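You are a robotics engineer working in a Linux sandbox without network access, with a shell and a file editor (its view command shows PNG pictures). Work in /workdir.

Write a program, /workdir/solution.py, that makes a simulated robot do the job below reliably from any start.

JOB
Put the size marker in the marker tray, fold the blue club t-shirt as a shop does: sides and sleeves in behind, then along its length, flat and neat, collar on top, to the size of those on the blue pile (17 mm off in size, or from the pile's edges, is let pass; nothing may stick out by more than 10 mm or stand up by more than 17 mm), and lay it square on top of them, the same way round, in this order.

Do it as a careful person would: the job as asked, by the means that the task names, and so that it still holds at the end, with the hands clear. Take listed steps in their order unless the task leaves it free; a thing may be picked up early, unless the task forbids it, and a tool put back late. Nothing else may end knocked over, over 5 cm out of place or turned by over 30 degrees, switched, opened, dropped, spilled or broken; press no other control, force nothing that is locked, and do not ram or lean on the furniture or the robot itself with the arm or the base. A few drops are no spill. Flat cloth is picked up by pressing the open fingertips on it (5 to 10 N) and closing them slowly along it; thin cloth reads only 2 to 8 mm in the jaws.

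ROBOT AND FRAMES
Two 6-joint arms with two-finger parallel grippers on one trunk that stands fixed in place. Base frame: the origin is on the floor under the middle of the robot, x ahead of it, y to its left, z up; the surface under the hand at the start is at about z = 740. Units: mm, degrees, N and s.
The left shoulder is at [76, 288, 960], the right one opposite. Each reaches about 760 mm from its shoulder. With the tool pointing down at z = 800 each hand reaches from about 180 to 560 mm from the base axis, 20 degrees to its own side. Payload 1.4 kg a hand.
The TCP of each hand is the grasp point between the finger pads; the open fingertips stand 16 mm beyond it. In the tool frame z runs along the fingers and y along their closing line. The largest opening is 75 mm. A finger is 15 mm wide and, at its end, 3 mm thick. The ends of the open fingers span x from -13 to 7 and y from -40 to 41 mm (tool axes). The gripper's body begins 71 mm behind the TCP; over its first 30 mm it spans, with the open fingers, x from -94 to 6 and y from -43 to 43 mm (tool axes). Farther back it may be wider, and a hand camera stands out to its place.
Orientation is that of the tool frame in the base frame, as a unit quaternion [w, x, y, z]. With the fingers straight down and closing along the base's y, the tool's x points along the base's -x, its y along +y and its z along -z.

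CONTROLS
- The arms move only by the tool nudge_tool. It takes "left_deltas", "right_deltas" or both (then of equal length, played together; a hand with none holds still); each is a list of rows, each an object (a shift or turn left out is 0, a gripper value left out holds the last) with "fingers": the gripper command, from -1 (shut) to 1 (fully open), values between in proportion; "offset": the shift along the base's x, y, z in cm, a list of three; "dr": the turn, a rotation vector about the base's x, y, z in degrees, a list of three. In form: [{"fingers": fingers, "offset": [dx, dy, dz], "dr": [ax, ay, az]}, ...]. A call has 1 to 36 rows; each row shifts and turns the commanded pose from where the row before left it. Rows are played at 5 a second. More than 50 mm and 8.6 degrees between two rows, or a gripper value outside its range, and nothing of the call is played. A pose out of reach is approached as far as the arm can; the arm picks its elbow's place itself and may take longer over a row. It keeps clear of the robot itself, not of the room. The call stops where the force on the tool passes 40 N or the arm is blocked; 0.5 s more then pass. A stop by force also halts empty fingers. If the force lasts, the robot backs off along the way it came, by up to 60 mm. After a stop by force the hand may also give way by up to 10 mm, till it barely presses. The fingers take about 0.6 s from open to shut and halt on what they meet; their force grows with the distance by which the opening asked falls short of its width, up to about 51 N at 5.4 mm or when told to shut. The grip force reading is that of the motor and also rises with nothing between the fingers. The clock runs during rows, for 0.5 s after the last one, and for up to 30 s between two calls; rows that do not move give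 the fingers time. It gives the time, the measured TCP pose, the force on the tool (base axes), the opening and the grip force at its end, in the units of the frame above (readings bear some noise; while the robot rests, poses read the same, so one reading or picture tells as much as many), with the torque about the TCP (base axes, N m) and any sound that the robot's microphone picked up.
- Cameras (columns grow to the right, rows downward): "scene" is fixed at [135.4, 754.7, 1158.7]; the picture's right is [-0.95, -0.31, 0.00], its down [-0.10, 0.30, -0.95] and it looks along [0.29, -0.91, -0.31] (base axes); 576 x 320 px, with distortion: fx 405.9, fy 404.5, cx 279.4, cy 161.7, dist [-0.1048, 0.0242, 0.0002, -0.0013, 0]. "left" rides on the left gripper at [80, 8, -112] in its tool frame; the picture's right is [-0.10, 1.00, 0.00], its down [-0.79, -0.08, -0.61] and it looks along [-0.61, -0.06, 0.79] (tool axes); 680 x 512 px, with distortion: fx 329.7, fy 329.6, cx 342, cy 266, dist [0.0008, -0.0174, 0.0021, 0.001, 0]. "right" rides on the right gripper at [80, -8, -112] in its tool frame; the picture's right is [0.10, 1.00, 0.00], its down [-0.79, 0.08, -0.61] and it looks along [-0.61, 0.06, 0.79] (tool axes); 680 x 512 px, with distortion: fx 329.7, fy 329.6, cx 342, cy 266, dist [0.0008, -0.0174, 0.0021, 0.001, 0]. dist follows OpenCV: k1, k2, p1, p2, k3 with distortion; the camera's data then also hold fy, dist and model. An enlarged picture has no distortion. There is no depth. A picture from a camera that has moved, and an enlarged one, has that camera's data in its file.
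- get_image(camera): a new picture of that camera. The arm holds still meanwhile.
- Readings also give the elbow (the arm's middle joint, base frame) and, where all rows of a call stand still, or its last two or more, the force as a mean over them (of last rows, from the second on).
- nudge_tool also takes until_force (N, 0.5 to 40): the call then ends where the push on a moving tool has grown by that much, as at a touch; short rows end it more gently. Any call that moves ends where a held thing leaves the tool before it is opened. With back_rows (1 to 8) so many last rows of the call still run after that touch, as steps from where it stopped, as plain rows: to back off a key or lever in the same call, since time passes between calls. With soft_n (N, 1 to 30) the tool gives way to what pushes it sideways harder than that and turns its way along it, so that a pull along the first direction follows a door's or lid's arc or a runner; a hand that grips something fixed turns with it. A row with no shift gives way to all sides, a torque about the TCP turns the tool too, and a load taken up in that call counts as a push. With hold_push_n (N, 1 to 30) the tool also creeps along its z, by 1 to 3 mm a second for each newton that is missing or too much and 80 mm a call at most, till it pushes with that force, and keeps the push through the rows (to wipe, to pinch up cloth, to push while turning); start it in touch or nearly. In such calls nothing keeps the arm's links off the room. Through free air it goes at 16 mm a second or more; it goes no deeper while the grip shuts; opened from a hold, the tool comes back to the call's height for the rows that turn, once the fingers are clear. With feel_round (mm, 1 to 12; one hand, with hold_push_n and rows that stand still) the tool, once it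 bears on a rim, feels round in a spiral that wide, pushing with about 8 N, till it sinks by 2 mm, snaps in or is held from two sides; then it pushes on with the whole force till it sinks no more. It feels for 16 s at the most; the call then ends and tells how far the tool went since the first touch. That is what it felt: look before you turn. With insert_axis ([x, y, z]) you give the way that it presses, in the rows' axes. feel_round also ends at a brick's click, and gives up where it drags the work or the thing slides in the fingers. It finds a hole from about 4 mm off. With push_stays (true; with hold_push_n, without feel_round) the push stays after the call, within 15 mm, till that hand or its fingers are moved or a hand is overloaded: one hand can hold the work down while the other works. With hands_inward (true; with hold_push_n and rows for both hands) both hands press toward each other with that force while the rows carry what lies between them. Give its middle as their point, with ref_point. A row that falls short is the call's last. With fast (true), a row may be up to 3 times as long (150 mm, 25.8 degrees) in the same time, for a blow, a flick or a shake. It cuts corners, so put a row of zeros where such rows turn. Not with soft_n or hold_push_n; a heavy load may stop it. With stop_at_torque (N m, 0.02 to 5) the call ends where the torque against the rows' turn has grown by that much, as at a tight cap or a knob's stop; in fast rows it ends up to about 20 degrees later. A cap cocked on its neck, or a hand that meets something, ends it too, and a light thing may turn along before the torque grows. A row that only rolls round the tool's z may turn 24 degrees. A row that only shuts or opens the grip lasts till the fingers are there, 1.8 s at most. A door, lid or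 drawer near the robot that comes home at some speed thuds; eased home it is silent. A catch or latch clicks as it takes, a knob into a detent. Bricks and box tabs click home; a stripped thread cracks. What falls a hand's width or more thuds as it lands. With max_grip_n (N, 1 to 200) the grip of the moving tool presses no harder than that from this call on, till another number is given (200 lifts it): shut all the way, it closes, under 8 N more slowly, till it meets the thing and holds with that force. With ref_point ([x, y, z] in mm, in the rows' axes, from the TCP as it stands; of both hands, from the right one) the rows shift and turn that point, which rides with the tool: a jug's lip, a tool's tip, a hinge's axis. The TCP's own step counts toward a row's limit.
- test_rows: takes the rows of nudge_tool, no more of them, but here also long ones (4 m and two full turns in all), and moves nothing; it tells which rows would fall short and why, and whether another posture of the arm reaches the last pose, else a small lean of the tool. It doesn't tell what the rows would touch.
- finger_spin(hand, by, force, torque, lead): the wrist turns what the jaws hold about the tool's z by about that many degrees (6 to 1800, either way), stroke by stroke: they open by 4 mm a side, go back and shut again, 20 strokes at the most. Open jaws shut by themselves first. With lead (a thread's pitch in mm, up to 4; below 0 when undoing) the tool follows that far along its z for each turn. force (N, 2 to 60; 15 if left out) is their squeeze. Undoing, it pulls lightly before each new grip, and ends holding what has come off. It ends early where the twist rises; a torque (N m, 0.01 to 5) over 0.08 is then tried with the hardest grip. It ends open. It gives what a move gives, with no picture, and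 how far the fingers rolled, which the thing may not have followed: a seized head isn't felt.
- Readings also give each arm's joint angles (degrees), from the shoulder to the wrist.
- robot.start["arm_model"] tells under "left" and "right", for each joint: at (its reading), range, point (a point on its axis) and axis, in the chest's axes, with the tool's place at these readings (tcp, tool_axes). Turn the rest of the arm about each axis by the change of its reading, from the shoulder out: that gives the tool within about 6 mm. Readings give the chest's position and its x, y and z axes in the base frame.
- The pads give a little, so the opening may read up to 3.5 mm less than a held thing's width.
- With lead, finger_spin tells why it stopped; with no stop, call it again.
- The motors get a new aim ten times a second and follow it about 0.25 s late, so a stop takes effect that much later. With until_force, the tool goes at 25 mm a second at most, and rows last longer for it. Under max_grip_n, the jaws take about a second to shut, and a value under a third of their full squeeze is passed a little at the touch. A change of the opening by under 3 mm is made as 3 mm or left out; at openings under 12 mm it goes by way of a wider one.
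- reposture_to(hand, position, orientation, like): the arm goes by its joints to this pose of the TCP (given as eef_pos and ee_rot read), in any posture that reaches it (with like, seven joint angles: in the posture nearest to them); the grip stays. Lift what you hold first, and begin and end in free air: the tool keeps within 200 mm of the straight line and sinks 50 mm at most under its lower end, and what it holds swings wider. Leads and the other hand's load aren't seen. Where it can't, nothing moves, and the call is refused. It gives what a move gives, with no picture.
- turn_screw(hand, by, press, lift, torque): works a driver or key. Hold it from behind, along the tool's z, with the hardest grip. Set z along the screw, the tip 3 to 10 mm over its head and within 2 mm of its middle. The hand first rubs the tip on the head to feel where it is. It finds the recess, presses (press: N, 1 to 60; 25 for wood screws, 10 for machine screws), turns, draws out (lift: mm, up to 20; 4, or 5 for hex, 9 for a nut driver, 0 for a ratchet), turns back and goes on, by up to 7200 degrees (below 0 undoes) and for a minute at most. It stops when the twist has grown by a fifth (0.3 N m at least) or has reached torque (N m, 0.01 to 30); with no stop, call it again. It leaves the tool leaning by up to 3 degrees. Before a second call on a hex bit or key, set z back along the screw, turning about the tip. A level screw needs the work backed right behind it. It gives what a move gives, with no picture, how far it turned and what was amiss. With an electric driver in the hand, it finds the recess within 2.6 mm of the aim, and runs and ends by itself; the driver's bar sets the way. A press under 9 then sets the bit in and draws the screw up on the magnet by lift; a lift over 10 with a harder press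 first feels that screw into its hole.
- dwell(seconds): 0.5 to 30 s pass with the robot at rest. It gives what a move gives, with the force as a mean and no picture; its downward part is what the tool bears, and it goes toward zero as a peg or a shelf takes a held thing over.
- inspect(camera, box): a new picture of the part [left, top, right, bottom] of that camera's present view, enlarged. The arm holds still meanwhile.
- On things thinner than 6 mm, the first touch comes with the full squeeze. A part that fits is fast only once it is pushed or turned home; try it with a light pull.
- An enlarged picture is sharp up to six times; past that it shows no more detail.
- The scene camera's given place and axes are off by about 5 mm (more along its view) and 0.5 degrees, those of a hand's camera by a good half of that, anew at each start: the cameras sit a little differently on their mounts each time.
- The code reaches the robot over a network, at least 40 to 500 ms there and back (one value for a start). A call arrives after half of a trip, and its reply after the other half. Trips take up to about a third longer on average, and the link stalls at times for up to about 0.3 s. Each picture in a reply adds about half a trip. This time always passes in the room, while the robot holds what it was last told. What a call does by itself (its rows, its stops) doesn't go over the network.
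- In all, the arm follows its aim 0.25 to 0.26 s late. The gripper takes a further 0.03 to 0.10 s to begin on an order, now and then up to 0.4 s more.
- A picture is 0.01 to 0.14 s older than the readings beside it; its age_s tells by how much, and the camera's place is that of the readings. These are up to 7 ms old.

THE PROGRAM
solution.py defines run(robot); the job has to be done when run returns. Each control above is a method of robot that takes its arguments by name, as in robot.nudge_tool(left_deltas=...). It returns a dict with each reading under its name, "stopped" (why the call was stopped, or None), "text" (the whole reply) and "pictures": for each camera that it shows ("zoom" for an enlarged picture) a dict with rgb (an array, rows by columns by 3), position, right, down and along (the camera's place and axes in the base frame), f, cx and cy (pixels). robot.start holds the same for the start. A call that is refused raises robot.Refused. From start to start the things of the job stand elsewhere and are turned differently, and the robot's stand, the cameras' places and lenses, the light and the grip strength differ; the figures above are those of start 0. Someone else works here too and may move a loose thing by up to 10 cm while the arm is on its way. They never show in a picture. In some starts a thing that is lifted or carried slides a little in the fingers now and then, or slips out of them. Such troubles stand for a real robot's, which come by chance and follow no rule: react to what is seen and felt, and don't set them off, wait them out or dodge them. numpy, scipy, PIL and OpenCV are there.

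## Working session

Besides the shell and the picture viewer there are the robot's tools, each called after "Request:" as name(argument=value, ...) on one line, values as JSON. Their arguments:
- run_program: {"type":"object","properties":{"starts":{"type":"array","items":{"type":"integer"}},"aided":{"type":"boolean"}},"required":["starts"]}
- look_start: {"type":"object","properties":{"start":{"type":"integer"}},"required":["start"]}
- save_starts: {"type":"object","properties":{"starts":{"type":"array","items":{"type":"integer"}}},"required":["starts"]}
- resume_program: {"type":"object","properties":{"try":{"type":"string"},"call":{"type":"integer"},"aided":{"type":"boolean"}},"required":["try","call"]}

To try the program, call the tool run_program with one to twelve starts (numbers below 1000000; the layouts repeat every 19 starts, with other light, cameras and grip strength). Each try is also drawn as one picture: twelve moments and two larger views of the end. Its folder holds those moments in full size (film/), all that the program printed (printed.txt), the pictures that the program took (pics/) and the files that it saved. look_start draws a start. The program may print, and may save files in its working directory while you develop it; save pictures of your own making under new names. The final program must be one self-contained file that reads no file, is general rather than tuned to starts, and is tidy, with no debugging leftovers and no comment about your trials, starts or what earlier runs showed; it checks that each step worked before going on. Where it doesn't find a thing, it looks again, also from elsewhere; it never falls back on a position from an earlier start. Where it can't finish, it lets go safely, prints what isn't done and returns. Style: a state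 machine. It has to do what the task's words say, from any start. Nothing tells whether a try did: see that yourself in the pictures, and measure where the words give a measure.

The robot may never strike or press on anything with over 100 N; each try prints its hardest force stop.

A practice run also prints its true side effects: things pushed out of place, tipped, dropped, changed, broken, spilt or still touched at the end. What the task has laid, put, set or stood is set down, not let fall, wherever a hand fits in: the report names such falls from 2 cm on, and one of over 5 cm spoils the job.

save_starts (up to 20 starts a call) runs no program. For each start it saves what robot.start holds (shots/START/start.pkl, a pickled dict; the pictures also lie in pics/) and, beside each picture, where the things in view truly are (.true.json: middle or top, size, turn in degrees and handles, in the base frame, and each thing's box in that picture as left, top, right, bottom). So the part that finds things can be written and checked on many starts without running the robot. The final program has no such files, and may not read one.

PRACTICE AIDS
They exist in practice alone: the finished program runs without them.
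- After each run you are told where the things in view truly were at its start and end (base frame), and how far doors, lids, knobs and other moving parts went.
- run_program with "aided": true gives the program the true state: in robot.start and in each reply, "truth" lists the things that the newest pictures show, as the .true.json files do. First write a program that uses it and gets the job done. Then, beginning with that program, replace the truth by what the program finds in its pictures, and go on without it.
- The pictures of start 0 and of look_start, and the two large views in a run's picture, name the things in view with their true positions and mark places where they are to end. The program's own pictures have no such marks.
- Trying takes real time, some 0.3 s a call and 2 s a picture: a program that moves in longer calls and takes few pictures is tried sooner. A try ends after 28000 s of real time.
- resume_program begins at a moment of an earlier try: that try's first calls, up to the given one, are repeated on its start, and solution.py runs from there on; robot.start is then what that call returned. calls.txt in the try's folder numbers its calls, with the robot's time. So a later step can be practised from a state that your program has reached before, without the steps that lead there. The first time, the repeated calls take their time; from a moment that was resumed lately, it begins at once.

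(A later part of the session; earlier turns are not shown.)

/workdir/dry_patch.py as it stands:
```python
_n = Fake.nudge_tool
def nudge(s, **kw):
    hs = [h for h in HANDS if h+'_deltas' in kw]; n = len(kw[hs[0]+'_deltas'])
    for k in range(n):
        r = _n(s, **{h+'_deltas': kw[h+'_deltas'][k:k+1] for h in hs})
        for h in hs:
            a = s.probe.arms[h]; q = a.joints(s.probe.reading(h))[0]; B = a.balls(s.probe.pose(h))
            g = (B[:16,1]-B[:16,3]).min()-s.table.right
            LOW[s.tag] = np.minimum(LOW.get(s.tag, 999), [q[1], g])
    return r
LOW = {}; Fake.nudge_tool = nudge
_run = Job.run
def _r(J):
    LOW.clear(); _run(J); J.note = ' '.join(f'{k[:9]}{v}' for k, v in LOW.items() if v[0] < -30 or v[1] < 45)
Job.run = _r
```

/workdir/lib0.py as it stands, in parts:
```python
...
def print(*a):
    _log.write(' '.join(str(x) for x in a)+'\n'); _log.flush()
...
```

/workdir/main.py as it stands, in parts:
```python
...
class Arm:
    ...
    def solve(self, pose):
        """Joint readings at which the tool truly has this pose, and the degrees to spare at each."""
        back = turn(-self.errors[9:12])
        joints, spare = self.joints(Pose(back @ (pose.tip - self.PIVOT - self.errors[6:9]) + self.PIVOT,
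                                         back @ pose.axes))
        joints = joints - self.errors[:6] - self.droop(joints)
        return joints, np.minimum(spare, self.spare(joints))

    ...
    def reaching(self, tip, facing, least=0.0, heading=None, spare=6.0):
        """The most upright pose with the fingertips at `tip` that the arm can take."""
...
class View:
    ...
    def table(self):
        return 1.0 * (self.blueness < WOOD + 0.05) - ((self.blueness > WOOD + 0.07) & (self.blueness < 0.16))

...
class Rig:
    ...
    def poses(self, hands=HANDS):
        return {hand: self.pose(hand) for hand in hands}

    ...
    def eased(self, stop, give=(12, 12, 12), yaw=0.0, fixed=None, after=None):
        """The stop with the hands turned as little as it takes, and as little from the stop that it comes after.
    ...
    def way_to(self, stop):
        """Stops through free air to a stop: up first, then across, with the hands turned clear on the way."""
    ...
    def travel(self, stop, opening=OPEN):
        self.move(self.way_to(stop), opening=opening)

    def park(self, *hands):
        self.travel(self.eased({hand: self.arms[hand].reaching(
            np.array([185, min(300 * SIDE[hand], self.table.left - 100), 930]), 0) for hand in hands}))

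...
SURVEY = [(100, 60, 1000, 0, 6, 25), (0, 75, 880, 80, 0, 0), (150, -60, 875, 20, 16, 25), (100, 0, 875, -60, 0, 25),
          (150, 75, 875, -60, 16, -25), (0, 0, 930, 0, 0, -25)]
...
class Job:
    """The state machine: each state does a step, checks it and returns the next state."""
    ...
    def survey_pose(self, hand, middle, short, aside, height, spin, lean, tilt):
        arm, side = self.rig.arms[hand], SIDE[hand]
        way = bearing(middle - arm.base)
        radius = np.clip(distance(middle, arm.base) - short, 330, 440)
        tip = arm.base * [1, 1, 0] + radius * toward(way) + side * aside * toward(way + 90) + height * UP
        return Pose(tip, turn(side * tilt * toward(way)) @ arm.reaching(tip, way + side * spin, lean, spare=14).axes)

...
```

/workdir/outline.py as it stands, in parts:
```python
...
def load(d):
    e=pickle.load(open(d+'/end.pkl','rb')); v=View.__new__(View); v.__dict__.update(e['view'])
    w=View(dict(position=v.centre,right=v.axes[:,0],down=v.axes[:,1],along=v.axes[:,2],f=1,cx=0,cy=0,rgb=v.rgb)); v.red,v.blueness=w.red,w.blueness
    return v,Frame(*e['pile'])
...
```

```bash
cd /workdir && cat m2_vision.py
```

```text
# ---------------------------------------------------------------- pictures

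WOOD = -0.23  # the blueness of the table, to which each picture's colour cast is brought


class View:
    """A picture with the true pose of its camera."""

    def __init__(self, picture, hidden=()):
        self.centre = np.array(picture["position"], float)
        self.axes = Rotation.from_matrix(np.c_[picture["right"], picture["down"], picture["along"]]).as_matrix()
        self.lens = np.array([[picture["f"], 0, picture["cx"]], [0, picture.get("fy", picture["f"]), picture["cy"]],
                              [0, 0, 1]], float)
        self.distortion = np.array(picture.get("dist", np.zeros(5)), float)
        self.rgb = np.asarray(picture["rgb"])
        self.red, _, blue = cv2.split(cv2.GaussianBlur(self.rgb.astype(np.float32), (0, 0), 0.8))
        self.blueness = (blue - self.red) / (blue + self.red + 12)
        wood = self.blueness[(np.abs(self.blueness - WOOD) < 0.11) & (self.red > 0.6 * np.percentile(self.red, 98))]
        if len(wood) > 3000:
            self.blueness += WOOD - np.median(wood)
        self.clear = np.ones(self.red.shape, np.uint8)
        for points in hidden:
            cv2.fillConvexPoly(self.clear, cv2.convexHull(self.project(points, np.inf).astype(np.int32)), 0)
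        self.clear = cv2.erode(self.clear, np.ones((17, 17), np.uint8))

    def project(self, points, widest=2.2):
        x, y, z = np.moveaxis((np.asarray(points, float) - self.centre) @ self.axes, -1, 0)
        x, y = x / np.maximum(z, 1), y / np.maximum(z, 1)
        square = np.minimum(x * x + y * y, 2.2)
        outside = (z <= 1) | (x * x + y * y > widest)
        k1, k2, p1, p2, k3 = self.distortion
        radial = 1 + square * (k1 + square * (k2 + square * k3))
        x, y = (x * radial + 2 * p1 * x * y + p2 * (square + 2 * x * x),
                y * radial + 2 * p2 * x * y + p1 * (square + 2 * y * y))
        pixels = np.stack([x, y], -1) * np.diag(self.lens)[:2] + self.lens[:2, 2]
        pixels[outside] = -1e4
        return pixels

    def rays(self, pixels):
        flat = cv2.undistortPoints(np.asarray(pixels, float).reshape(-1, 1, 2), self.lens, self.distortion)[:, 0]
        return np.c_[flat, np.ones(len(flat))]

    def on_plane(self, pixels, z):
        return hit_plane(self.centre, self.rays(pixels) @ self.axes.T, z)

    def sample(self, kind, points):
        """What `kind` makes of the picture, at a grid of points in the room; 0 where they aren't seen."""
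        pixels = self.project(points).astype(np.float32)
        return cv2.remap(np.float32(kind(self)) * self.clear, pixels[..., 0], pixels[..., 1], cv2.INTER_LINEAR)

    # Kinds of surface: 1 where the picture shows one, -1 where it shows what lies round it, else 0.

    def cloth(self):
        return 1.0 * (self.blueness > 0.16) - (self.blueness < WOOD + 0.07)

    def table(self):
        return 1.0 * (self.blueness < WOOD + 0.05) - ((self.blueness > WOOD + 0.07) & (self.blueness < 0.16))

    def tray(self):
        return 1.0 * (np.abs(self.blueness - 0.08) < 0.11) - (self.blueness < WOOD + 0.07)

    def label(self):
        white = (np.abs(self.blueness + 0.05) < 0.09) & (self.red > 0.7 * cv2.dilate(self.red, np.ones((15, 15))))
        white &= self.red > 0.1 * np.percentile(self.red, 98)
        return 2.0 * cv2.morphologyEx(np.uint8(white), cv2.MORPH_CLOSE, np.ones((9, 9))) - 1

    def cloth_edges(self):
        """Pixels where blue cloth meets wood or yellow print, the directions out of it, and which are print."""
        mask = cv2.morphologyEx((self.blueness > 0.1).astype(np.uint8), cv2.MORPH_OPEN, np.ones((3, 3)))
        contours = [c[:, 0].astype(float) for c in cv2.findContours(mask, cv2.RETR_LIST, cv2.CHAIN_APPROX_NONE)[0]
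                    if len(c) >= 60]
        if not contours:
            return np.zeros((0, 2)), np.zeros((0, 2)), np.zeros(0, bool)
        pixels = np.vstack([c[::2] for c in contours])
        normals = np.vstack([(np.roll(c, -3, 0) - np.roll(c, 3, 0))[::2, ::-1] * [-1, 1] for c in contours])
        normals /= np.linalg.norm(normals, axis=1)[:, None] + 1e-9
        across = (pixels[:, None] + np.arange(-5, 5.1, 0.5)[:, None] * normals[:, None])[..., ::-1].transpose(2, 0, 1)
        blueness, red = (map_coordinates(image, across, order=1, mode="nearest") for image in (self.blueness, self.red))
        good = ((blueness[:, 0] > 0.18) & (blueness[:, -1] < -0.14) & (red[:, -1] > 1.4 * red[:, 0])
                & (map_coordinates(self.clear, across, order=0).min(axis=1) > 0))
        outside = np.clip((red - red[:, :1]) / (red[:, -1:] - red[:, :1] + 1e-6), 0, 1).sum(axis=1)
        pixels = pixels + (5.25 - 0.5 * outside)[:, None] * normals
        return pixels[good], normals[good], blueness[good, -1] < WOOD - 0.13

    def edges(self, z, print_z):
        """The cloth's edges as points on the table's plan, with their outward normals."""
        pixels, normals, printed = self.cloth_edges()
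        if not len(pixels):
            return pixels, normals
        heights = np.where(printed, print_z, z)
        points = self.on_plane(pixels, heights)[:, :2]
        normals = (self.on_plane(pixels + normals[:, ::-1] * [1, -1], heights)[:, :2] - points)[:, ::-1] * [1, -1]
        return points, normals / (np.linalg.norm(normals, axis=1)[:, None] + 1e-9)


def hit_plane(centre, directions, z):
    return centre + directions * ((z - centre[2]) / np.minimum(directions[:, 2], -1e-3))[:, None]


def plan(views, kind, frame, along, across, z):
    """What the views show of a kind of surface on a level grid: rows run along the frame, columns across it."""
    flat = frame.world(np.stack(np.meshgrid(along, across, indexing="ij"), -1))
    grid = np.dstack([flat, np.full(flat.shape[:2], z)])
    return np.clip(sum(view.sample(kind, grid) for view in views), -1, 1)


def gripper_hulls(opening):
    """Convex parts of the gripper that its own camera sees, in the tool frame."""
    half = opening / 2
    finger = np.array([(4, half, 16), (4, half + 3, 16), (-8, half, 16), (10, half + 24, -66), (10, half, -66),
                       (8, half + 16, -45), (-40, half, -10), (-90, half, -66), (-20, half + 24, -75)])
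    body = np.array([(x, y, z) for x in (14, -60) for y in (-46, 46) for z in (-66, -90)], float)
    return [finger, finger * [1, -1, 1], body]


# ---------------------------------------------------------------- finding things

def match(views, kind, shape, rim, z, around, reach, cell, yaws):
    """The place within reach at which a shape best covers a kind of surface and its rim doesn't, with a score."""
    half = int((np.linalg.norm(shape.outline, axis=1).max() + rim) / cell) + 1
    steps = cell * np.arange(-half - int(reach / cell), half + int(reach / cell) + 1)
    seen = plan(views, kind, Frame(*around[:2], 0), steps, steps, z)
    best = (-np.inf, None)
    for yaw in yaws:
        def filled(outline):
            corners = np.round(16 * (Frame(0, 0, yaw).world(outline)[:, ::-1] / cell + half)).astype(int)
            return cv2.fillPoly(np.zeros((2 * half + 1,) * 2, np.uint8), [corners], 1, shift=4)

        inside = filled(shape.outline)
        around_it = cv2.dilate(inside, cv2.getStructuringElement(cv2.MORPH_ELLIPSE, (2 * int(rim / cell) + 1,) * 2))
        if shape.disc is not None:
            inside -= filled([shape.disc, 0] + DISC_RADIUS * CIRCLE)
        ring = around_it - inside
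        score = cv2.matchTemplate(seen, np.float32(inside / inside.sum() - ring / ring.sum()) / 2, cv2.TM_CCORR)
        row, column = np.unravel_index(score.argmax(), score.shape)
        if score[row, column] > best[0]:
            best = (score[row, column], Frame(around[0] + steps[half + row], around[1] + steps[half + column], yaw))
    return best[1], best[0]


def match_shirt(views):
    return match(views, View.cloth, FLAT, 40, CLOTH_Z, (450, 0), 440, 8, range(-180, 180, 5))


Table = namedtuple("Table", "near far right left")


def find_table(views, middle):
    """The table's edges round a point on it."""
    def extent(steps, profile):
        total, centre = np.cumsum(profile), len(steps) // 2
        return steps[total[:centre].argmin()], steps[centre + total[centre:].argmax()]

    steps, band = np.arange(-900, 900, 2.0), np.arange(-120, 120, 6.0)
    frame = Frame(*middle[:2], 0)
    ahead = plan(views, View.table, frame, steps, band, TABLE_Z).mean(axis=1)
    aside = plan(views, View.table, frame, band + 120, steps, TABLE_Z).mean(axis=0)
    return Table(*extent(frame.x + steps, ahead - 0.02), *extent(frame.y + steps, aside - 0.02))


def found(place, score, least):
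    return place if score > least else None


def find_tray(view, around):
    place, _ = match([view], View.tray, TRAY, 15, 750, around, 250, 4, range(-90, 90, 6))
    return found(*match([view], View.tray, TRAY, 12, 750, place, 8, 1, place.yaw + np.arange(-6, 7, 1.5)), 0.55)


def find_marker(view, around, base_z, reach=220):
    z = base_z + MARKER_HEIGHT
    place, _ = match([view], View.label, LABEL, 8, z, around, reach, 2, range(-90, 90, 8))
    return found(*match([view], View.label, LABEL, 5, z, place, 5, 0.7, place.yaw + np.arange(-8, 9, 2.0)), 0.55)


def find_pile(view, around):
    place, score = match([view], View.cloth, FOLDED, 20, PILE_Z - 6, around, 200, 4, range(-45, 46, 3))
    points, normals = view.edges(PILE_Z - 6, PILE_Z)
    on_top = place.local(points)[:, 0] > -85  # nearer than that, the shirts below show too
    if score < 0.52 or on_top.sum() < 100:
        return None
    pile, misses = fit_edges((points[on_top], normals[on_top]), FOLDED, Shirt(place, []))
    return found(pile.frame, (misses < 4).sum() / ((misses < 25).sum() + 20), 0.6)


def find_laid(view, around, yaw):
    """The shirt on top of the pile, which points about that way."""
    return found(*match([view], View.cloth, LAID, 20, LAID_Z, around, 120, 3, yaw + np.arange(-12, 13, 3)), 0.42)


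def overhang(view, pile):
    """How far cloth reaches out over the pile's edges, whether it lies high or low."""
    beyond = np.min([(np.abs(pile.local(view.edges(z, z)[0])) - PILE_HALF).max(axis=1) for z in (LAID_Z, CLOTH_Z)], 0)
    return np.sort(np.r_[np.zeros(8), beyond[beyond < 120]])[-8]


Shirt = namedtuple("Shirt", "frame folds")  # each fold: the bearing of its outward normal, its distance from the middle


def visible_edges(shape, folds=()):
    """Points on the edges that a shirt shows from above, their outward normals, and the fold they lie on or -1."""
    corners = [(corner, -1) for corner in shape.outline]
    for index, (angle, distance) in enumerate(folds):
        kept = []
        for (start, owner), (end, _) in zip(corners, corners[1:] + corners[:1]):
            before, after = start @ toward(angle)[:2] - distance, end @ toward(angle)[:2] - distance
            if before <= 0:
                kept.append((start, owner))
            if (before <= 0) != (after <= 0):
                kept.append((start + before / (before - after) * (end - start), index if before <= 0 else owner))
        corners = kept
    points, normals, owners = [[shape.disc, 0] + DISC_RADIUS * CIRCLE], [-CIRCLE], [np.full(len(CIRCLE), -1)]
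    for (start, owner), (end, _) in zip(corners, corners[1:] + corners[:1]):
        length = np.linalg.norm(end - start) + 1e-9
        shares = np.arange(0.75, length, 1.5) / length
        points.append(start + shares[:, None] * (end - start))
        normals.append(np.tile((end - start)[::-1] * [-1, 1] / length, (len(shares), 1)))
        owners.append(np.full(len(shares), owner))
    return np.vstack(points), np.vstack(normals), np.concatenate(owners)


def fit_edges(edges, shape, shirt, doubt=(100, 100, 30), fold_doubt=(10, 40)):
    """Moves a shirt and its folds onto the edges seen; also gives each edge point's distance from the result."""
    points, normals = edges
    frame, folds = shirt.frame, np.array(shirt.folds, float).reshape(-1, 2)
    prior = 12 / np.r_[doubt, np.tile(fold_doubt, len(folds))]
    moved = np.zeros(len(prior))
    for reach in (30, 20, 14, 10, 7, 5, 4, 3, 3):
        model, outward, owners = visible_edges(shape, folds)
        local = frame.local(points)
        tree = cKDTree(np.c_[model, 20 * outward])
        distance, nearest = tree.query(np.c_[local, 20 * normals @ turn(frame.yaw * UP)[:2, :2]])
        normal, offset = outward[nearest], local - model[nearest]
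        weight = (distance < 4 * reach + 10) / (1 + (offset ** 2).sum(1) / reach ** 2)
        slopes = np.c_[normal, np.radians(local[:, 0] * normal[:, 1] - local[:, 1] * normal[:, 0])]
        for index in range(len(folds)):
            slopes = np.c_[slopes, (owners[nearest] == index)[:, None] * np.c_[slopes[:, 2], np.ones(len(local))]]
        step = np.linalg.lstsq(np.vstack([slopes * weight[:, None], np.diag(prior)]),
                               np.r_[(offset * normal).sum(1) * weight, -prior * moved], rcond=None)[0]
        moved += step
        frame, folds = frame.moved(*step[:3]), folds + step[3:].reshape(-1, 2)
    return Shirt(frame, folds), np.linalg.norm(offset, axis=1)


def shirt_edges(view, shirt):
    """The edges in a view, at the heights that they and the print have after so many folds."""
    return view.edges(*[(CLOTH_Z, CLOTH_Z), (746, 750), (FOLDED_Z, 758)][len(shirt.folds)])


def between_folds(shirt, along):
    """The middle of a shirt with both sides folded in, so far along it, and half its width there."""
    left, right = ((distance - along * np.cos(np.radians(angle))) / np.sin(np.radians(angle))
                   for angle, distance in shirt.folds)
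    return shirt.frame.moved(along, (left + right) / 2, shirt.folds[:, 0].mean()), (left - right) / 2


# ---------------------------------------------------------------- the flat shirt as a measure

EDGE_POINTS, EDGE_NORMALS, _ = visible_edges(FLAT)
EDGE_TREE = cKDTree(EDGE_POINTS)

Fix = namedtuple("Fix", "centre axes weights share")


def fix_camera(view, shirt):
    """The camera's pose in the shirt's frame, from the outline, with weights that tell how well each part is known."""
    pixels, normals, _ = view.cloth_edges()
    if len(pixels) < 150:
        return None
    rays = [view.rays(pixels + step) for step in ((0, 0), (1, 0), (0, 1), normals)]
    start_centre, start_axes = np.r_[shirt.local(view.centre), view.centre[2]], turn(-shirt.yaw * UP) @ view.axes

    def cast(change, directions):
        return hit_plane(start_centre + change[:3], directions @ (turn(change[3:] / 5) @ start_axes).T, CLOTH_Z)[:, :2]

    change = np.zeros(6)
    for reach in (40, 30, 20, 14, 10, 7, 5, 4, 3, 2, 1.5, 1, 1):
        points, beside, below, outward = (cast(change, directions) for directions in rays)
        distance, nearest = EDGE_TREE.query(points)
        normal = EDGE_NORMALS[nearest]
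        per_pixel = np.hypot(((beside - points) * normal).sum(1), ((below - points) * normal).sum(1)) + 1e-6
        miss = ((points - EDGE_POINTS[nearest]) * normal).sum(1) / per_pixel
        far = np.maximum(np.abs(miss), (distance - 2) / per_pixel / 2)
        weight = (distance < 120) * (np.abs(((outward - points) * normal).sum(1)) > 0.7 * per_pixel)
        weight = weight / (1 + (far / reach) ** 2) ** 2
        slopes = np.stack([((cast(change + step, rays[0]) - points) * normal).sum(1) / per_pixel / 0.1
                           for step in 0.1 * np.eye(6)], 1)
        information = slopes.T @ (slopes * weight[:, None])
        damping = np.eye(6) * 3 * (reach / 22) ** 2
        change -= np.linalg.solve(information + damping, slopes.T @ (weight * miss) + damping @ change)
    if (far < 1.5).sum() < 150:
        return None
    doubt = 6 * np.linalg.inv(information + 1e-6 * np.eye(6)) + 0.25 * np.eye(6)
    return Fix(start_centre + change[:3], turn(change[3:] / 5) @ start_axes,
               np.linalg.cholesky(np.linalg.inv(doubt)).T, (far < 1.5).mean())


def least_squares(residuals, start, rounds=6, step=0.01):
    """Gauss-Newton on residuals(x), which gives robustly weighted groups and a plain prior."""
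    x = np.array(start, float)
    for done in range(rounds):
        groups, prior = residuals(x)
        size = np.sqrt((groups ** 2).mean(axis=1))
        weight = 1 / np.sqrt(1 + (size / (2 * max(np.median(size), 1))) ** 4)[:, None] if done else 1.0
        now = np.r_[(groups * weight).ravel(), prior]
        slopes = np.stack([(np.r_[(g * weight).ravel(), p] - now) / step
                           for g, p in (residuals(x + d) for d in step * np.eye(len(x)))], 1)
        x -= np.linalg.lstsq(slopes, now, rcond=None)[0]
    return x, np.sqrt((residuals(x)[0] ** 2).mean(axis=1))


def sight(view, shirt):
    """The camera fixed on the flat shirt's outline, or None."""
    fix = fix_camera(view, shirt)
    if fix is None or fix.share < 0.7:
        other = fix_camera(view, match_shirt([view])[0])
        if other is not None and (fix is None or other.share > fix.share):
            fix = other
    return fix if fix is not None and fix.share > 0.55 else None
```

```bash
cd /workdir && ls runs/043_start217 runs/043_start217/pics | head -40; head -c 3000 runs/043_start217/calls.txt; cat runs/043_start217/printed.txt
```

```text
runs/043_start217:
calls.txt
film
film.png
pics
printed.txt
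solution.py

runs/043_start217/pics:
000_left.json
000_left.png
000_right.json
000_right.png
000_scene.json
000_scene.png
001_left.json
001_left.png
002_right.json
002_right.png
003_scene.json
003_scene.png
008_left.json
008_left.png
012_left.json
012_left.png
016_left.json
016_left.png
020_left.json
020_left.png
024_left.json
024_left.png
028_left.json
028_left.png
033_right.json
033_right.png
037_right.json
037_right.png
041_right.json
041_right.png
044_right.json
1 0.2 s get_image
2 0.7 s get_image
3 1.2 s get_image
4 5.2 s nudge_tool
5 9.0 s nudge_tool
6 10.8 s dwell
7 11.2 s get_image
8 15.5 s nudge_tool
9 17.4 s dwell
10 17.7 s get_image
11 22.2 s nudge_tool
12 24.0 s dwell
13 24.4 s get_image
14 29.0 s nudge_tool
15 30.8 s dwell
16 31.1 s get_image
17 34.4 s nudge_tool
18 36.3 s dwell
19 36.6 s get_image
20 40.5 s nudge_tool
21 42.4 s dwell
22 42.7 s get_image
23 45.7 s nudge_tool
24 47.1 s nudge_tool
25 49.0 s dwell
26 49.3 s get_image
27 50.9 s nudge_tool
28 52.7 s dwell
29 53.0 s get_image
30 54.6 s nudge_tool
31 56.5 s dwell
32 56.8 s get_image
33 58.5 s nudge_tool
34 60.3 s dwell
35 60.7 s get_image
36 62.3 s nudge_tool
37 64.1 s dwell
38 64.4 s get_image
39 66.0 s nudge_tool
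40 67.8 s dwell
41 68.1 s get_image
42 70.0 s nudge_tool
43 71.4 s nudge_tool
44 71.7 s get_image
45 72.2 s get_image
46 72.7 s get_image
47 74.2 s nudge_tool
48 77.9 s nudge_tool
49 79.7 s dwell
50 80.1 s get_image
51 84.5 s nudge_tool
52 86.3 s dwell
53 86.6 s get_image
54 90.9 s nudge_tool
55 92.7 s dwell
56 93.0 s get_image
57 97.5 s nudge_tool
58 99.4 s dwell
59 99.7 s get_image
60 103.1 s nudge_tool
61 104.9 s dwell
62 105.2 s get_image
63 109.2 s nudge_tool
64 111.0 s dwell
65 111.3 s get_image
66 114.3 s nudge_tool
67 115.4 s nudge_tool
68 117.3 s dwell
69 117.6 s get_image
70 119.2 s nudge_tool
71 121.1 s dwell
72 121.4 s get_image
73 123.0 s nudge_tool
74 124.9 s dwell
75 125.2 s get_image
76 126.6 s nudge_tool
77 128.4 s dwell
78 128.8 s get_image
79 130.1 s nudge_tool
80 132.0 s dwell
81 132.3 s get_image
82 133.9 s nudge_tool
83 135.7 s dwell
84 136.0 s get_image
85 137.6 s nudge_tool
86 138.9 s nudge_tool
87 139.2 s get_image
88 139.7 s get_image
89 140.2 s get_image
90 141.7 s nudge_tool
91 145.4 s nudge_tool
92 147.2 s dwell
93 147.6 s get_image
94 151.9 s nudge_tool
95 153.7 s dwell
96 154.1 s get_image
97 158.3 s nudge_tool
98 160.2 s dwell
99 160.5 s get_image
100 165.0 s nudge_tool
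101 166.8 s dwell
102 167.2 s get_image
103 170.6 s nudge_tool
104 172.4 s dwell
105 172.8 s get_image
106 176.7 s nudge_tool
107 178.6 s dwell
108 178.9 s get_image
109 181.9 s nudge_tool
110 183.3 s nudge_tool
111 185.2 s dwell
112 185.5 s get_image
113 187.1 s nudge_tool
114 188.9 s dwell
115 189.2 s get_image
116 190.8 s nudge_tool
117 192.7 s dwell
118 193.0 s get_image
119 194.6 s nudge_tool
120 196.4 s dwell
121 196.8 s get_image
122 198.1 s nudge_tool
123 200.0 s dwell
124 200.4 s get_image
125 201.8 s nudge_tool
126 203.6 s dwell
127 203.9 s get_image
128 205.7 s nudge_tool
129 207.6 s nudge_tool
130 207.9 s get_image
131 208.4 s get_image
132 208.9 s get_image
133 210.2 s nudge_tool
134 214.3 s nudge_tool
135 216.1 s dwell
136 216.5 s get_image
137 220.8 s nudge_tool
138 222.6 s dwell
139 222.9 s get_image
140 227.2 s nudge_tool
141 229.0 s dwell
142 229.5 s get_image
143 234.3 s nudge_tool
144 236.1 s dwell
145 236.5 s get_image
146 240.2 s nudge_tool
147 242.0 s dwell
148 242.4 s get_image
149 246.6 s nudge_tool
150survey: too few pictures show the shirt lying flat
survey: too few pictures show the shirt lying flat
survey: too few pictures show the shirt lying flat
survey: too few pictures show the shirt lying flat
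survey: too few pictures show the shirt lying flat
Giving up at the step survey
Not done: put the size marker in its tray; fold the shirt; lay it on the pile
```

Request:
save_starts(starts=[217])

```text
shots/217: start.pkl, pics/000_scene.true.json, pics/000_right.true.json, pics/000_left.true.json
```

```bash
cd /workdir && python3 - <<'E'
import json,glob
for f in sorted(glob.glob('runs/043_start217/pics/*_right.json'))[:14]:
    d=json.load(open(f)); print(f[-16:], [round(x) for x in d['position']], [round(x,2) for x in d['along']], [round(x,2) for x in d['right']])
E
cat e27.py | head -60; cat build.sh
```

```text
s/000_right.json [79, -548, 1098] [0.61, 0.05, -0.79] [-0.09, 1.0, -0.0]
s/002_right.json [79, -548, 1098] [0.61, 0.05, -0.79] [-0.09, 1.0, -0.0]
s/033_right.json [85, -374, 1000] [0.6, -0.76, -0.26] [-0.2, 0.17, -0.96]
s/037_right.json [84, -374, 998] [0.6, -0.76, -0.25] [-0.19, 0.17, -0.97]
s/041_right.json [84, -374, 998] [0.6, -0.76, -0.25] [-0.19, 0.17, -0.97]
s/044_right.json [84, -374, 998] [0.6, -0.76, -0.25] [-0.19, 0.17, -0.97]
s/048_right.json [84, -374, 998] [0.6, -0.76, -0.25] [-0.19, 0.16, -0.97]
s/052_right.json [84, -374, 998] [0.6, -0.76, -0.25] [-0.19, 0.16, -0.97]
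s/056_right.json [83, -374, 996] [0.61, -0.76, -0.24] [-0.19, 0.15, -0.97]
s/087_right.json [82, -374, 995] [0.61, -0.76, -0.23] [-0.2, 0.13, -0.97]
s/090_right.json [82, -374, 995] [0.61, -0.76, -0.23] [-0.2, 0.13, -0.97]
s/094_right.json [82, -374, 995] [0.61, -0.76, -0.23] [-0.2, 0.13, -0.97]
s/097_right.json [82, -374, 995] [0.61, -0.76, -0.23] [-0.2, 0.13, -0.97]
s/101_right.json [82, -374, 995] [0.61, -0.76, -0.23] [-0.2, 0.13, -0.97]

import pickle
def run(robot):
    S = pickle.load(open('/workdir/tmp/s206.pkl', 'rb')); J = Job(robot); rig = J.rig
    for h in HANDS: rig.arms[h].errors = S['err'][h]
    J.pile, J.tray, rig.table = Frame(*S['pile']), Frame(*S['tray']), Table(*S['table'])
    grasp = J.marker_grasp(Marker(*S['marker'])); lean = np.degrees(np.arcsin(-grasp["right"].axes[2, 0]))
    rows = rig.rows_through(J.low_way(grasp, J.tray_pose(lean)), 25)['right']; print(len(rows), 'rows')
    def note(tag):
        T = robot.get_image(camera='right')['truth']; m = [o for o in T if o['name'] == 'size marker']; t = [o for o in T if o['name'] == 'marker tray']
        tip = rig.pose('right').tip
        print(tag, np.round(tip), rig.opening('right'), m and (np.round(np.array(m[0]['centre'])-tip).tolist(), m[0]['tilt'], m[0]['foot_top_z']), t and t[0]['centre'])
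    note(0)
    rig.release(['right'], 60); rig.move([raised(grasp, 40)]); rig.move([raised(grasp, 11)], step=10); rig.set_fingers(['right'], 0, max_grip_n=25); note('regrip')
    rig.carry(J.low_way(grasp, J.tray_pose(lean)), 25, MARKER_WIDTH - 10); note('carried')
    print('tray', find_tray(rig.look("right"), J.tray), J.tray)
    rig.carry([rig.eased(raised(J.tray_pose(lean), 22))], 20, MARKER_WIDTH - 10); note(22)
    rig.set_down(rig.eased(J.tray_pose(lean))); note(0); print(rig.state['right_ft_force'], rig.state['stopped'])
    rig.release(["right"], 56); note('released')
    rig.move([rig.eased(raised(J.tray_pose(lean), 80))], step=20); note('up')
    print(J.check_marker().__name__)
#!/bin/bash
# ./build.sh [overlay files] -> solution.py
cd /workdir; rm -f tmp/claim_*; cat m1_base.py m2_vision.py m3_rig.py m4_job.py > main.py; cat main.py "$@" > solution.py
```

```bash
cd /workdir && python3 - <<'E'
import pickle
s=pickle.load(open('shots/217/start.pkl','rb'))
for k,v in s.items():
    if k not in('pictures','arm_model','text'): print(k,v)
print(s['text'][:1500])
for h in('left','right'):
    print(h,[(j['at'],j['range']) for j in s['arm_model'][h]['joints']] if 'joints' in s['arm_model'][h] else s['arm_model'][h])
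E
cat > e28.py <<'E'

def run(robot):
    nudge = robot.nudge_tool
    count = [0]
    def logged(**kw):
        r = nudge(**kw); count[0] += 1
        if 'right_deltas' in kw:
            print('---', count[0], len(kw['right_deltas']), 'rows', np.round(np.sum([x.get('offset', [0,0,0]) for x in kw['right_deltas']], 0)*10))
            print(r['text'][:700])
        return r
    robot.nudge_tool = logged
    J = Job(robot); rig = J.rig
    rig.table = rig.table._replace(left=400)
    stop = rig.eased({'right': rig.arms['right'].reaching(np.array([185, -300, 930]), 0)})
    for s in [rig.poses(['right'])] + rig.way_to(stop):
        print(np.round(s['right'].tip), np.round(rig.arms['right'].solve(s['right'])[0]))
    rig.park('right')
    rig.travel({'right': J.survey_pose('right', np.array([450, 0, 743.]), *SURVEY[0])})
E
./build.sh e28.py
```

```text
stopped None
time_s 0.0
left_eef_pos [271.3, -26.3, 953.5]
left_ee_rot [-0.001, 0.006, 1.0, -0.004]
left_ft_force [-0.5, 0.3, 0.3]
left_ft_torque [-0.05, -0.01, -0.01]
left_gripper_width 74.9
left_grip_force 0.1
left_joint angles [51.8, 32.3, 0.0, 69.0, 78.3, 89.6, 51.2]
left_elbow [159.9, 173.1, 1182.9]
right_eef_pos [158.9, -541.6, 986.6]
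right_ee_rot [-0.001, 0.005, 1.0, -0.002]
right_ft_force [0.3, 0.3, 0.1]
right_ft_torque [0.03, -0.04, 0.03]
right_gripper_width 74.9
right_grip_force 0.0
right_joint angles [-59.3, 1.8, 0.0, 101.3, 76.7, 90.2, -58.7]
right_elbow [74.0, -323.9, 1223.9]
chest position [-0.1, -0.0, 959.9]
chest axes [[1.0, -0.0002, 0.0], [0.0002, 1.0, 0.0], [0.0, 0.0, 1.0]]
time_s: 0.0
left_eef_pos: [271.3, -26.3, 953.5]
left_ee_rot: [-0.001, 0.006, 1.0, -0.004]
left_ft_force: [-0.5, 0.3, 0.3]
left_ft_torque: [-0.05, -0.01, -0.01]
left_gripper_width: 74.9
left_grip_force: 0.1
left_joint angles: [51.8, 32.3, 0.0, 69.0, 78.3, 89.6, 51.2]
left_elbow: [159.9, 173.1, 1182.9]
right_eef_pos: [158.9, -541.6, 986.6]
right_ee_rot: [-0.001, 0.005, 1.0, -0.002]
right_ft_force: [0.3, 0.3, 0.1]
right_ft_torque: [0.03, -0.04, 0.03]
right_gripper_width: 74.9
right_grip_force: 0.0
right_joint angles: [-59.3, 1.8, 0.0, 101.3, 76.7, 90.2, -58.7]
right_elbow: [74.0, -323.9, 1223.9]
chest position: [-0.1, -0.0, 959.9]
chest axes: [[1.0, -0.0002, 0.0], [0.0002, 1.0, 0.0], [0.0, 0.0, 1.0]]
left {'at': [51.8, 32.34, 0.0, 69.01, 78.29, 89.58, 51.17], 'range': [[-148.0, 173.0], [-88.0, 118.0], [0.0, 0.0], [2.0, 175.0], [-88.0, 88.0], [2.0, 178.0], [-118.0, 118.0]], 'point': [[60.0, 300.0, -40.9], [72.3, 284.3, 0.0], [72.3, 284.3, 0.0], [159.7, 173.3, 223.1], [315.5, -24.8, 233.7], [340.2, -56.2, 159.9], [315.8, -25.5, 124.4]], 'axis': [[0.0, 0.0, -1.0], [0.7859, 0.6184, 0.0], [0.0, 0.0, 0.0], [0.7859, 0.6184, 0.0], [0.7859, 0.6184, 0.0], [0.6183, -0.7859, 0.0064], [0.0018, 0.0095, 1.0]], 'slides': [False, False, False, False, False, False, False], 'tcp': [271.5, -26.2, -6.5], 'tool_axes': [[-0.9999, 0.0111, 0.0017], [0.0111, 0.9999, -0.0095], [-0.0018, -0.0095, -1.0]]}
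right {'at': [-59.29, 1.78, 0.0, 101.33, 76.71, 90.23, -58.67], 'range': [[-148.0, 173.0], [-88.0, 118.0], [0.0, 0.0], [2.0, 175.0], [-88.0, 88.0], [2.0, 178.0], [-118.0, 118.0]], 'point': [[60.0, -300.0, -40.9], [70.2, -317.2, 0.0], [70.2, -317.2, 0.0], [74.4, -324.2, 263.9], [203.2, -541.1, 266.7], [223.5, -575.3, 192.8], [203.3, -541.5, 157.4]], 'axis': [[0.0, 0.0, 1.0], [0.8598, 0.5107, 0.0], [0.0, 0.0, 0.0], [0.8598, 0.5107, 0.0], [0.8598, 0.5107, 0.0], [-0.5107, 0.8598, -0.003], [-0.002, -0.0047, -1.0]], 'slides': [False, False, False, False, False, False, False], 'tcp': [159.0, -541.6, 26.5], 'tool_axes': [[-0.9999, 0.0108, 0.0019], [0.0108, 0.9999, -0.0047], [-0.002, -0.0047, -1.0]]}
```

Request:
resume_program(try="043_start217", call=3)

```text
start 217: the program ran to its end; ended at 6 s after 2 calls; force stops 0; side effects: none; picture: runs/045_start217/film.png
truly, at the start (base frame, mm): size marker middle [279.0, -558.0, 812.0], turned -90.0 degrees; tray top [555.0, -525.0, 744.0], turned -90.0 degrees; blue club t-shirt middle [437.0, -112.0, 742.0], its own corners (two of the hem, then the upper outer ends) [[184.0, 19.0, 742.0], [232.0, -310.0, 742.0], [587.0, -345.0, 743.0], [514.0, 154.0, 743.0]], the middle of its top edge [638.0, -83.0, 742.0], 100% lying open; folded club t-shirt middle [324.0, -560.0, 792.0], turned -90.0 degrees; folded club t-shirt middle [332.0, -554.0, 771.0], turned -89.0 degrees; folded club t-shirt middle [324.0, -562.0, 750.0], turned -92.0 degrees
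truly, at the end (base frame, mm): size marker middle [279.0, -558.0, 812.0], turned -90.0 degrees; tray top [555.0, -525.0, 744.0], turned -90.0 degrees; blue club t-shirt middle [437.0, -112.0, 742.0], its own corners (two of the hem, then the upper outer ends) [[184.0, 19.0, 742.0], [232.0, -310.0, 742.0], [587.0, -345.0, 743.0], [514.0, 154.0, 743.0]], the middle of its top edge [638.0, -83.0, 742.0], 100% lying open; folded club t-shirt middle [324.0, -560.0, 792.0], turned -90.0 degrees; folded club t-shirt middle [332.0, -554.0, 771.0], turned -89.0 degrees; folded club t-shirt middle [324.0, -562.0, 750.0], turned -92.0 degrees
[ 162. -542.  969.] [-59.   2.  79.  77.  90. -59.]
[ 162. -542.  969.] [-22. -17.  11. -35.  17. -71.]
[ 170. -461.  956.] [  9. -14.  25.  55.  12.  12.]
[ 177. -381.  943.] [-27. -20.  54.  75.  90. -26.]
[ 185. -300.  930.] [  0. -23.  49.  73.  90.   0.]
[ 185. -300.  930.] [  0. -23.  49.  73.  90.   0.]
--- 1 31 rows [ 22. 242. -41.]
time_s: 5.1
left_eef_pos: [271.2, -26.4, 953.5]
left_ee_rot: [-0.001, 0.006, 1.0, -0.005]
left_ft_force: [0.0, 0.3, 0.4]
left_ft_torque: [0.04, 0.0, 0.01]
left_gripper_width: 74.9
left_grip_force: 0.0
left_joint angles: [51.8, 32.3, 0.0, 69.0, 78.3, 89.6, 51.2]
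left_elbow: [159.9, 173.1, 1182.9]
right_eef_pos: [169.4, -483.1, 966.7]
right_ee_rot: [-0.026, -0.04, 0.768, -0.639]
right_ft_force: [0.6, -0.7, -1.4]
right_ft_torque: [0.0, -0.02, 0.05]
right_gripper_width: 74.9
right_grip_force: 0.1
right_joint angles: [-7.0, -26.5, 0.0, 164.7, 6.8, 167.0, -41.0]
right_elbow: [-37.0, -288.0, 1196.0]
right hand out of reach, approached as far as the arm can: row 14 (row 14: the arm would meet the ro
--- 2 22 rows [229. 376.  45.]
time_s: 6.3
left_eef_pos: [271.2, -26.3, 953.5]
left_ee_rot: [-0.001, 0.006, 1.0, -0.005]
left_ft_force: [-0.7, -0.2, 0.0]
left_ft_torque: [-0.01, 0.0, -0.02]
left_gripper_width: 74.9
left_grip_force: 0.0
left_joint angles: [51.8, 32.3, 0.0, 69.0, 78.3, 89.6, 51.2]
left_elbow: [159.9, 173.1, 1182.9]
right_eef_pos: [163.6, -481.8, 965.5]
right_ee_rot: [-0.036, -0.04, 0.766, -0.64]
right_ft_force: [0.3, 0.4, 0.8]
right_ft_torque: [0.06, 0.04, 0.05]
right_gripper_width: 74.9
right_grip_force: 0.0
right_joint angles: [-6.8, -26.6, 0.0, 164.9, 9.6, 167.8, -39.0]
right_elbow: [-37.9, -288.1, 1196.0]
right hand out of reach, approached as far as the arm can: row 1 (row 1: the arm would meet the rob
```

```bash
cd /workdir; cat dev2.py | head -70; ls runs/038_start152; grep -h -i "reach\|short" runs/03[3-8]*/log.txt | cut -c1-220 | sed 's/^[0-9. ]*//' | sort | uniq -c | sort -rn | head -30; cat dry.py
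```

```text
# ---------------------------------------------------------------- dev only
import time, pickle, os, sys, json, traceback
np.set_printoptions(precision=1, suppress=True, linewidth=200)
_log = open('log.txt', 'a')
def log(*a): _log.write(' '.join(str(x) for x in a)+'\n'); _log.flush()
print = lambda *a: log('PRINT', *a)
def I(x): return np.round(np.array(x, float)).astype(int).tolist()
def shirt_truth(sh):
    c = np.array(sh['own_corners'])[:, :2]; v = (c[0]-c[1])+(c[3]-c[2]); return Frame(*c.mean(0), bearing(v)-90).moved(226-173.5)
def stack():
    f, out = sys._getframe(2), []
    while f:
        if f.f_code.co_name not in ('play', 'move', 'run', 'f', 'g', '<lambda>', '<listcomp>', '<dictcomp>', '<module>') and isinstance(f.f_locals.get('self'), (Job, Rig)): out.append(f.f_code.co_name)
        f = f.f_back
    return '/'.join(out[::-1][:1]+out[::-1][1:][-2:])
class Spy:
    def __init__(s, r): s.r = r; s.start = r.start; s.Refused = r.Refused; s.n = 0; s.seen = {}; s.piles = []; s.note(r.start); s.first = dict(s.seen)
    def note(s, r):
        for o in r.get('truth') or []: s.seen[o['name']] = o
        P = [o for o in r.get('truth') or [] if o['name'] == 'folded club t-shirt']
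        if len(P) >= 3: s.piles = sorted(P, key=lambda o: -o['centre'][2])
    def __getattr__(s, k):
        def f(**kw):
            t = time.time(); r = getattr(s.r, k)(**kw); s.n += 1; s.note(r)
            if k == 'nudge_tool':
                rig = s.job.rig; msg = f"{s.n} [{stack()}] t={r['time_s']} rt={time.time()-t:.0f} {'STOP '+r['stopped'][:70] if r['stopped'] else ''}"; old = rig.state; rig.state = r
                for h in HANDS:
                    if h+'_deltas' in kw: msg += f" | {h[0]} {I(rig.pose(h).tip)} F{I(r[h+'_ft_force'])} w{r[h+'_gripper_width']}"
                rig.state = old; log(msg)
                for l in r['text'].split('\n'):
                    if not (l.startswith(('left_', 'right_', 'chest', 'time_s', 'stopped in')) or 'allow a turn' in l or 'so far' in l): log('     !', l[:170])
            return r
        return f
def variant():
    for k in range(100):
        try: os.close(os.open('/workdir/tmp/claim_%d' % k, os.O_CREAT | os.O_EXCL)); return k
        except FileExistsError: pass
def after(cls, name):
    def deco(hook):
        f = getattr(cls, name)
        def g(self, *a, **k):
            r = f(self, *a, **k)
            try: hook(self, r, *a, **k)
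            except Exception: log('HOOK', name, traceback.format_exc()[-400:])
            return r
        g.__name__ = name; setattr(cls, name, g)
    return deco
def fresh(J): J.robot.get_image(camera='scene'); return J.robot.seen.get('blue club t-shirt')
def frame_of(J, o): return Frame(*J.mine(o['centre']), o['yaw']+90+J.dyaw)
def picture(views, F, R, z, s=.6, R2=None):
    P = F.world(np.stack(np.meshgrid(np.arange(R, -R, -s), np.arange(R2 or R, -(R2 or R), -s), indexing='ij'), -1)); G = np.dstack([P, np.full(P.shape[:2], z)]); out = np.zeros(G.shape, np.float32); W = np.zeros(G.shape[:2], np.float32)+1e-9
    for v in views:
        px = v.project(G).astype(np.float32); d = v.centre-G; w = (d[..., 2]/np.linalg.norm(d, axis=2))**12*cv2.remap(cv2.erode(v.clear, np.ones((3, 3)), borderValue=0).astype(np.float32), px[..., 0], px[..., 1], cv2.INTER_LINEAR)
        out += cv2.remap(v.rgb, px[..., 0], px[..., 1], cv2.INTER_LINEAR)*w[..., None]; W += w
    return np.ascontiguousarray((255*(out/W[..., None]/255)**.7).astype(np.uint8)[..., ::-1])
def zoom(J, p, name, half=60):
    if not hasattr(J, 'sv'): J.sv = View(J.robot.start['pictures']['scene'])
    u = J.sv.project(np.array([p]))[0]; x, y = np.clip(u[0], half, 576-half), np.clip(u[1], half*.56, 320-half*.56)
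    im = J.robot.inspect(camera='scene', box=[int(x-half), int(y-half*.55), int(x+half), int(y+half*.55)])['pictures']['zoom']['rgb']
    cv2.imwrite(name+'.png', (255*(np.asarray(im)/255.)**.7).astype(np.uint8)[..., ::-1])
def tips(J, F, tag):
    o = fresh(J)
    if o: log('TIPS', tag, 'own', I(F.local(J.mine(np.array(o['own_corners']))).ravel()), 'neck', I(F.local(J.mine(o['neck']))), 'top', o['top_z'], 'mid', o['centre'][2], 'corners', I(F.local(J.mine(np.array(o['corners']))).ravel()))
def piles(J, tag):
    if J.robot.piles: log('PILES', tag, *[I(np.r_[J.pile.local(J.mine(o['centre'])), o['yaw']+90+J.dyaw-J.pile.yaw]) for o in J.robot.piles], 'from home', I(np.array(J.robot.piles[0]['centre'][:2])-J.robot.first['folded club t-shirt']['centre'][:2]))
@after(Job, 'survey')
def _(J, r):
    S = J.shirt.frame; o = J.robot.first.get('blue club t-shirt'); log('SURVEY', np.array(S), np.array(J.rig.table), 'misfit', J.rig.misfits, *[J.rig.arms[h].errors for h in HANDS])
calls.txt
end.pkl
film
film.png
log.txt
pics
printed.txt
s6.png
solution.py
v1.png
v2.png
v3.png
v4.png
v6.png
      3 ! right hand out of reach, approached as far as the arm can: row 1 (row 1: the arm would meet the robot's body; short by 22.0 mm and 0.0 degrees)
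      2 ! right hand out of reach, approached as far as the arm can: row 1 (row 1: the arm would meet the robot's body; short by 21.0 mm and 0.0 degrees)
      2 ! right hand out of reach, approached as far as the arm can: row 1 (row 1: the arm would meet the robot's body; short by 14.0 mm and 0.0 degrees)
      1 ! right hand out of reach, approached as far as the arm can: row 9 (row 9: joint 6 at its end (1 is at the shoulder); short by 7.0 mm and 0.0 degrees)
      1 ! right hand out of reach, approached as far as the arm can: row 8 (row 8: joint 6 at its end (1 is at the shoulder); short by 4.0 mm and 0.0 degrees)
      1 ! right hand out of reach, approached as far as the arm can: row 3 (row 3: joint 4, 6 at its end (1 is at the shoulder); short by 13.0 mm and 3.0 degrees)
      1 ! right hand out of reach, approached as far as the arm can: row 2 (row 2: the arm would meet the robot's body; short by 10.0 mm and 0.0 degrees)
      1 ! right hand out of reach, approached as far as the arm can: row 2 (row 2: joint 4, 6 at its end (1 is at the shoulder); short by 8.0 mm and 1.0 degrees)
      1 ! right hand out of reach, approached as far as the arm can: row 2 (row 2: joint 4, 6 at its end (1 is at the shoulder); short by 14.0 mm and 1.0 degrees)
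      1 ! right hand out of reach, approached as far as the arm can: row 16 (row 16: joint 4, 6 at its end (1 is at the shoulder); short by 9.0 mm and 0.0 degrees)
      1 ! right hand out of reach, approached as far as the arm can: row 14 (row 14: joint 4, 6 at its end (1 is at the shoulder); short by 10.0 mm and 0.0 degrees)
      1 ! right hand out of reach, approached as far as the arm can: row 13 (row 13: joint 6 at its end (1 is at the shoulder); short by 24.0 mm and 0.0 degrees)
      1 ! right hand out of reach, approached as far as the arm can: row 1 (row 1: the arm would meet the robot's body; short by 27.0 mm and 7.0 degrees)
      1 ! right hand out of reach, approached as far as the arm can: row 1 (row 1: the arm would meet the robot's body; short by 26.0 mm and 7.0 degrees)
      1 ! right hand out of reach, approached as far as the arm can: row 1 (row 1: the arm would meet the robot's body; short by 26.0 mm and 6.0 degrees)
      1 ! right hand out of reach, approached as far as the arm can: row 1 (row 1: the arm would meet the robot's body; short by 25.0 mm and 7.0 degrees)
      1 ! right hand out of reach, approached as far as the arm can: row 1 (row 1: the arm would meet the robot's body; short by 23.0 mm and 0.0 degrees)
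      1 ! right hand out of reach, approached as far as the arm can: row 1 (row 1: the arm would meet the robot's body; short by 20.0 mm and 0.0 degrees)
      1 ! right hand out of reach, approached as far as the arm can: row 1 (row 1: the arm would meet the robot's body; short by 15.0 mm and 0.0 degrees)
      1 ! right hand out of reach, approached as far as the arm can: row 1 (row 1: the arm would meet the robot's body; short by 13.0 mm and 0.0 degrees)
      1 ! right hand out of reach, approached as far as the arm can: row 1 (row 1: the arm would meet the robot's body; short by 10.0 mm and 3.0 degrees)
      1 ! right hand out of reach, approached as far as the arm can: row 1 (row 1: joint 6 at its end (1 is at the shoulder); short by 10.0 mm and 1.0 degrees)
      1 ! left hand out of reach, approached as far as the arm can: row 17 (row 17: the arm would meet the other arm; short by 19.0 mm and 4.0 degrees)
      1 ! left hand out of reach, approached as far as the arm can: row 17 (row 17: the arm would meet the other arm; short by 12.0 mm and 3.0 degrees)
      1 ! left hand out of reach, approached as far as the arm can: row 16 (row 16: the arm would meet the robot's body; short by 11.0 mm and 2.0 degrees)
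      1 ! left hand out of reach, approached as far as the arm can: row 1 (row 1: the arm would meet the robot's body; short by 2.0 mm and 3.0 degrees)
      1 ! left hand out of reach, approached as far as the arm can: row 1 (row 1: the arm would meet the other arm; short by 5.0 mm and 0.0 degrees)
# kinematic dry run of main.py on the 19 layouts with the finders replaced by truth: typos and clearances per state
import sys, os, pickle, json, time, numpy as np
exec(open('/workdir/main.py').read())
np.set_printoptions(precision=0, suppress=True, linewidth=200)
TRAYS=[(555,-275),(555,-275),(505,-275),(555,-325),(605,-375),(505,-275),(505,-275),(555,-325),(555,-525),(555,-325),(555,-325),(555,-325),(555,-325),(505,-325),(605,-375),(555,-325),(555,-275),(555,-325),(555,-325)]
def shirt_truth(sh):
    c=np.array(sh['own_corners'])[:,:2]; v=(c[0]-c[1])+(c[3]-c[2]); return Frame(*c.mean(0),bearing(v)-90).moved(226-173.5)
class Fake:
    class Refused(Exception): pass
    def __init__(s, i):
        s.start = pickle.load(open(f'/workdir/shots/{i}/start.pkl', 'rb')); s.st = {k: v for k, v in s.start.items() if k != 'pictures'}; s.st['text'] = ''; s.st['stopped'] = None
        T = [o for c in ['scene', 'left', 'right'] for o in json.load(open(f'/workdir/shots/{i}/pics/000_{c}.true.json'))['things']]
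        fr = lambda n: (lambda o: Frame(*o['centre'][:2], o['yaw']+90))(max([o for o in T if o['name']==n], key=lambda o: o['centre'][2]))
        s.pile, s.marker, s.tray = fr('folded club t-shirt'), fr('size marker'), Frame(*TRAYS[i], 0); s.shirt = shirt_truth([o for o in T if o['name']=='blue club t-shirt'][0])
        x, y = TRAYS[i]; s.table = Table(x-380, x+320, y-175, y+775); s.worst = {}; s.rows = 0; s.calls = 0; s.probe = Rig(s); s.probe.table = s.table; s.probe.state = s.st
    def nudge_tool(s, **kw):
        hs = [h for h in HANDS if h+'_deltas' in kw]; n = len(kw[hs[0]+'_deltas']); assert 1 <= n <= 36 and all(len(kw[h+'_deltas']) == n for h in hs); s.rows += n; s.calls += 1
        for k in range(n):
            for h in hs:
                r = kw[h+'_deltas'][k]; assert np.linalg.norm(r.get('offset', [0])) <= 5 and np.linalg.norm(r.get('dr', [0])) <= 8.6
                s.st[h+'_eef_pos'] = np.add(s.st[h+'_eef_pos'], 10*np.array(r.get('offset', [0, 0, 0])))
                w, x, y, z = s.st[h+'_ee_rot']; q = (Rotation.from_rotvec(np.radians(r.get('dr', [0, 0, 0])))*Rotation.from_quat([x, y, z, w])).as_quat(); s.st[h+'_ee_rot'] = [q[3], *q[:3]]
                if 'fingers' in r: s.st[h+'_gripper_width'] = max(38 if s.tag == 'move_marker' else 6, (r['fingers']+1)*37.5)
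            P = s.probe.poses(); B = {h: s.probe.arms[h].balls(P[h]) for h in HANDS}; A = np.vstack([b[7:] for b in B.values()]); x, y, z, r = A.T
            m = np.array([s.probe.arms[h].joints(s.probe.reading(h))[1].min() for h in HANDS]+[gap_between(*B.values()), gap_to_corner(np.c_[x, abs(y), z]-STAND, r), (y-r).min()-s.table.right, gap_to_corner(np.c_[s.table.near+150-x, s.table.left-y], r)])
            s.worst[s.tag] = np.minimum(s.worst.get(s.tag, 999), m)
        return dict(s.st)
    def dwell(s, **kw): return dict(s.st)
    def get_image(s, camera): return {'pictures': {camera: s.start['pictures'][camera]}}
def tagged(name):
    f = getattr(Job, name)
    def g(self): self.robot.tag = name; r = f(self); F.pile = self.pile or F.pile; return r
    g.__name__ = name; setattr(Job, name, g)
for n in os.environ.get('STATES', 'survey find_pile_and_tray move_marker check_marker turn_shirt fold_side check_sides turn_strip make_room lay_on_pile withdraw check_laid return_pile check_pile').split():
    if hasattr(Job, n): tagged(n)
match_shirt = lambda v: (F.shirt, 1); sight = lambda v, f: 1; Rig.calibrate = lambda s, x, f: (f, [1]); find_table = lambda v, m: F.table
overhang = lambda v, p: 0; find_laid = find_pile = lambda v, a, yaw=0: F.pile; find_tray = lambda v, a: F.tray
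find_marker = lambda v, a, z, reach=0: (F.tray if F.tag == 'check_marker' else F.marker)
fit_edges = lambda e, shape, sh, *a, **k: (Shirt(sh.frame, np.array(sh.folds, float).reshape(-1, 2)), np.zeros(500))
if os.path.exists('/workdir/dry_patch.py'): exec(open('/workdir/dry_patch.py').read())
for i in (map(int, sys.argv[1].split(',')) if len(sys.argv) > 1 else range(19)):
    F = Fake(i); t = time.time(); p0 = F.pile; J = Job(F); J.run()
    print('==', i, 'calls', F.calls, 'rows', F.rows, 'cpu', round(time.time()-t), 'room', J.visits[J.make_room], getattr(J, 'note', ''), *[f'{k}{v}' for k, v in F.worst.items() if (v < [1, 1, 6, 10, 5, 0]).any()], flush=True)
```

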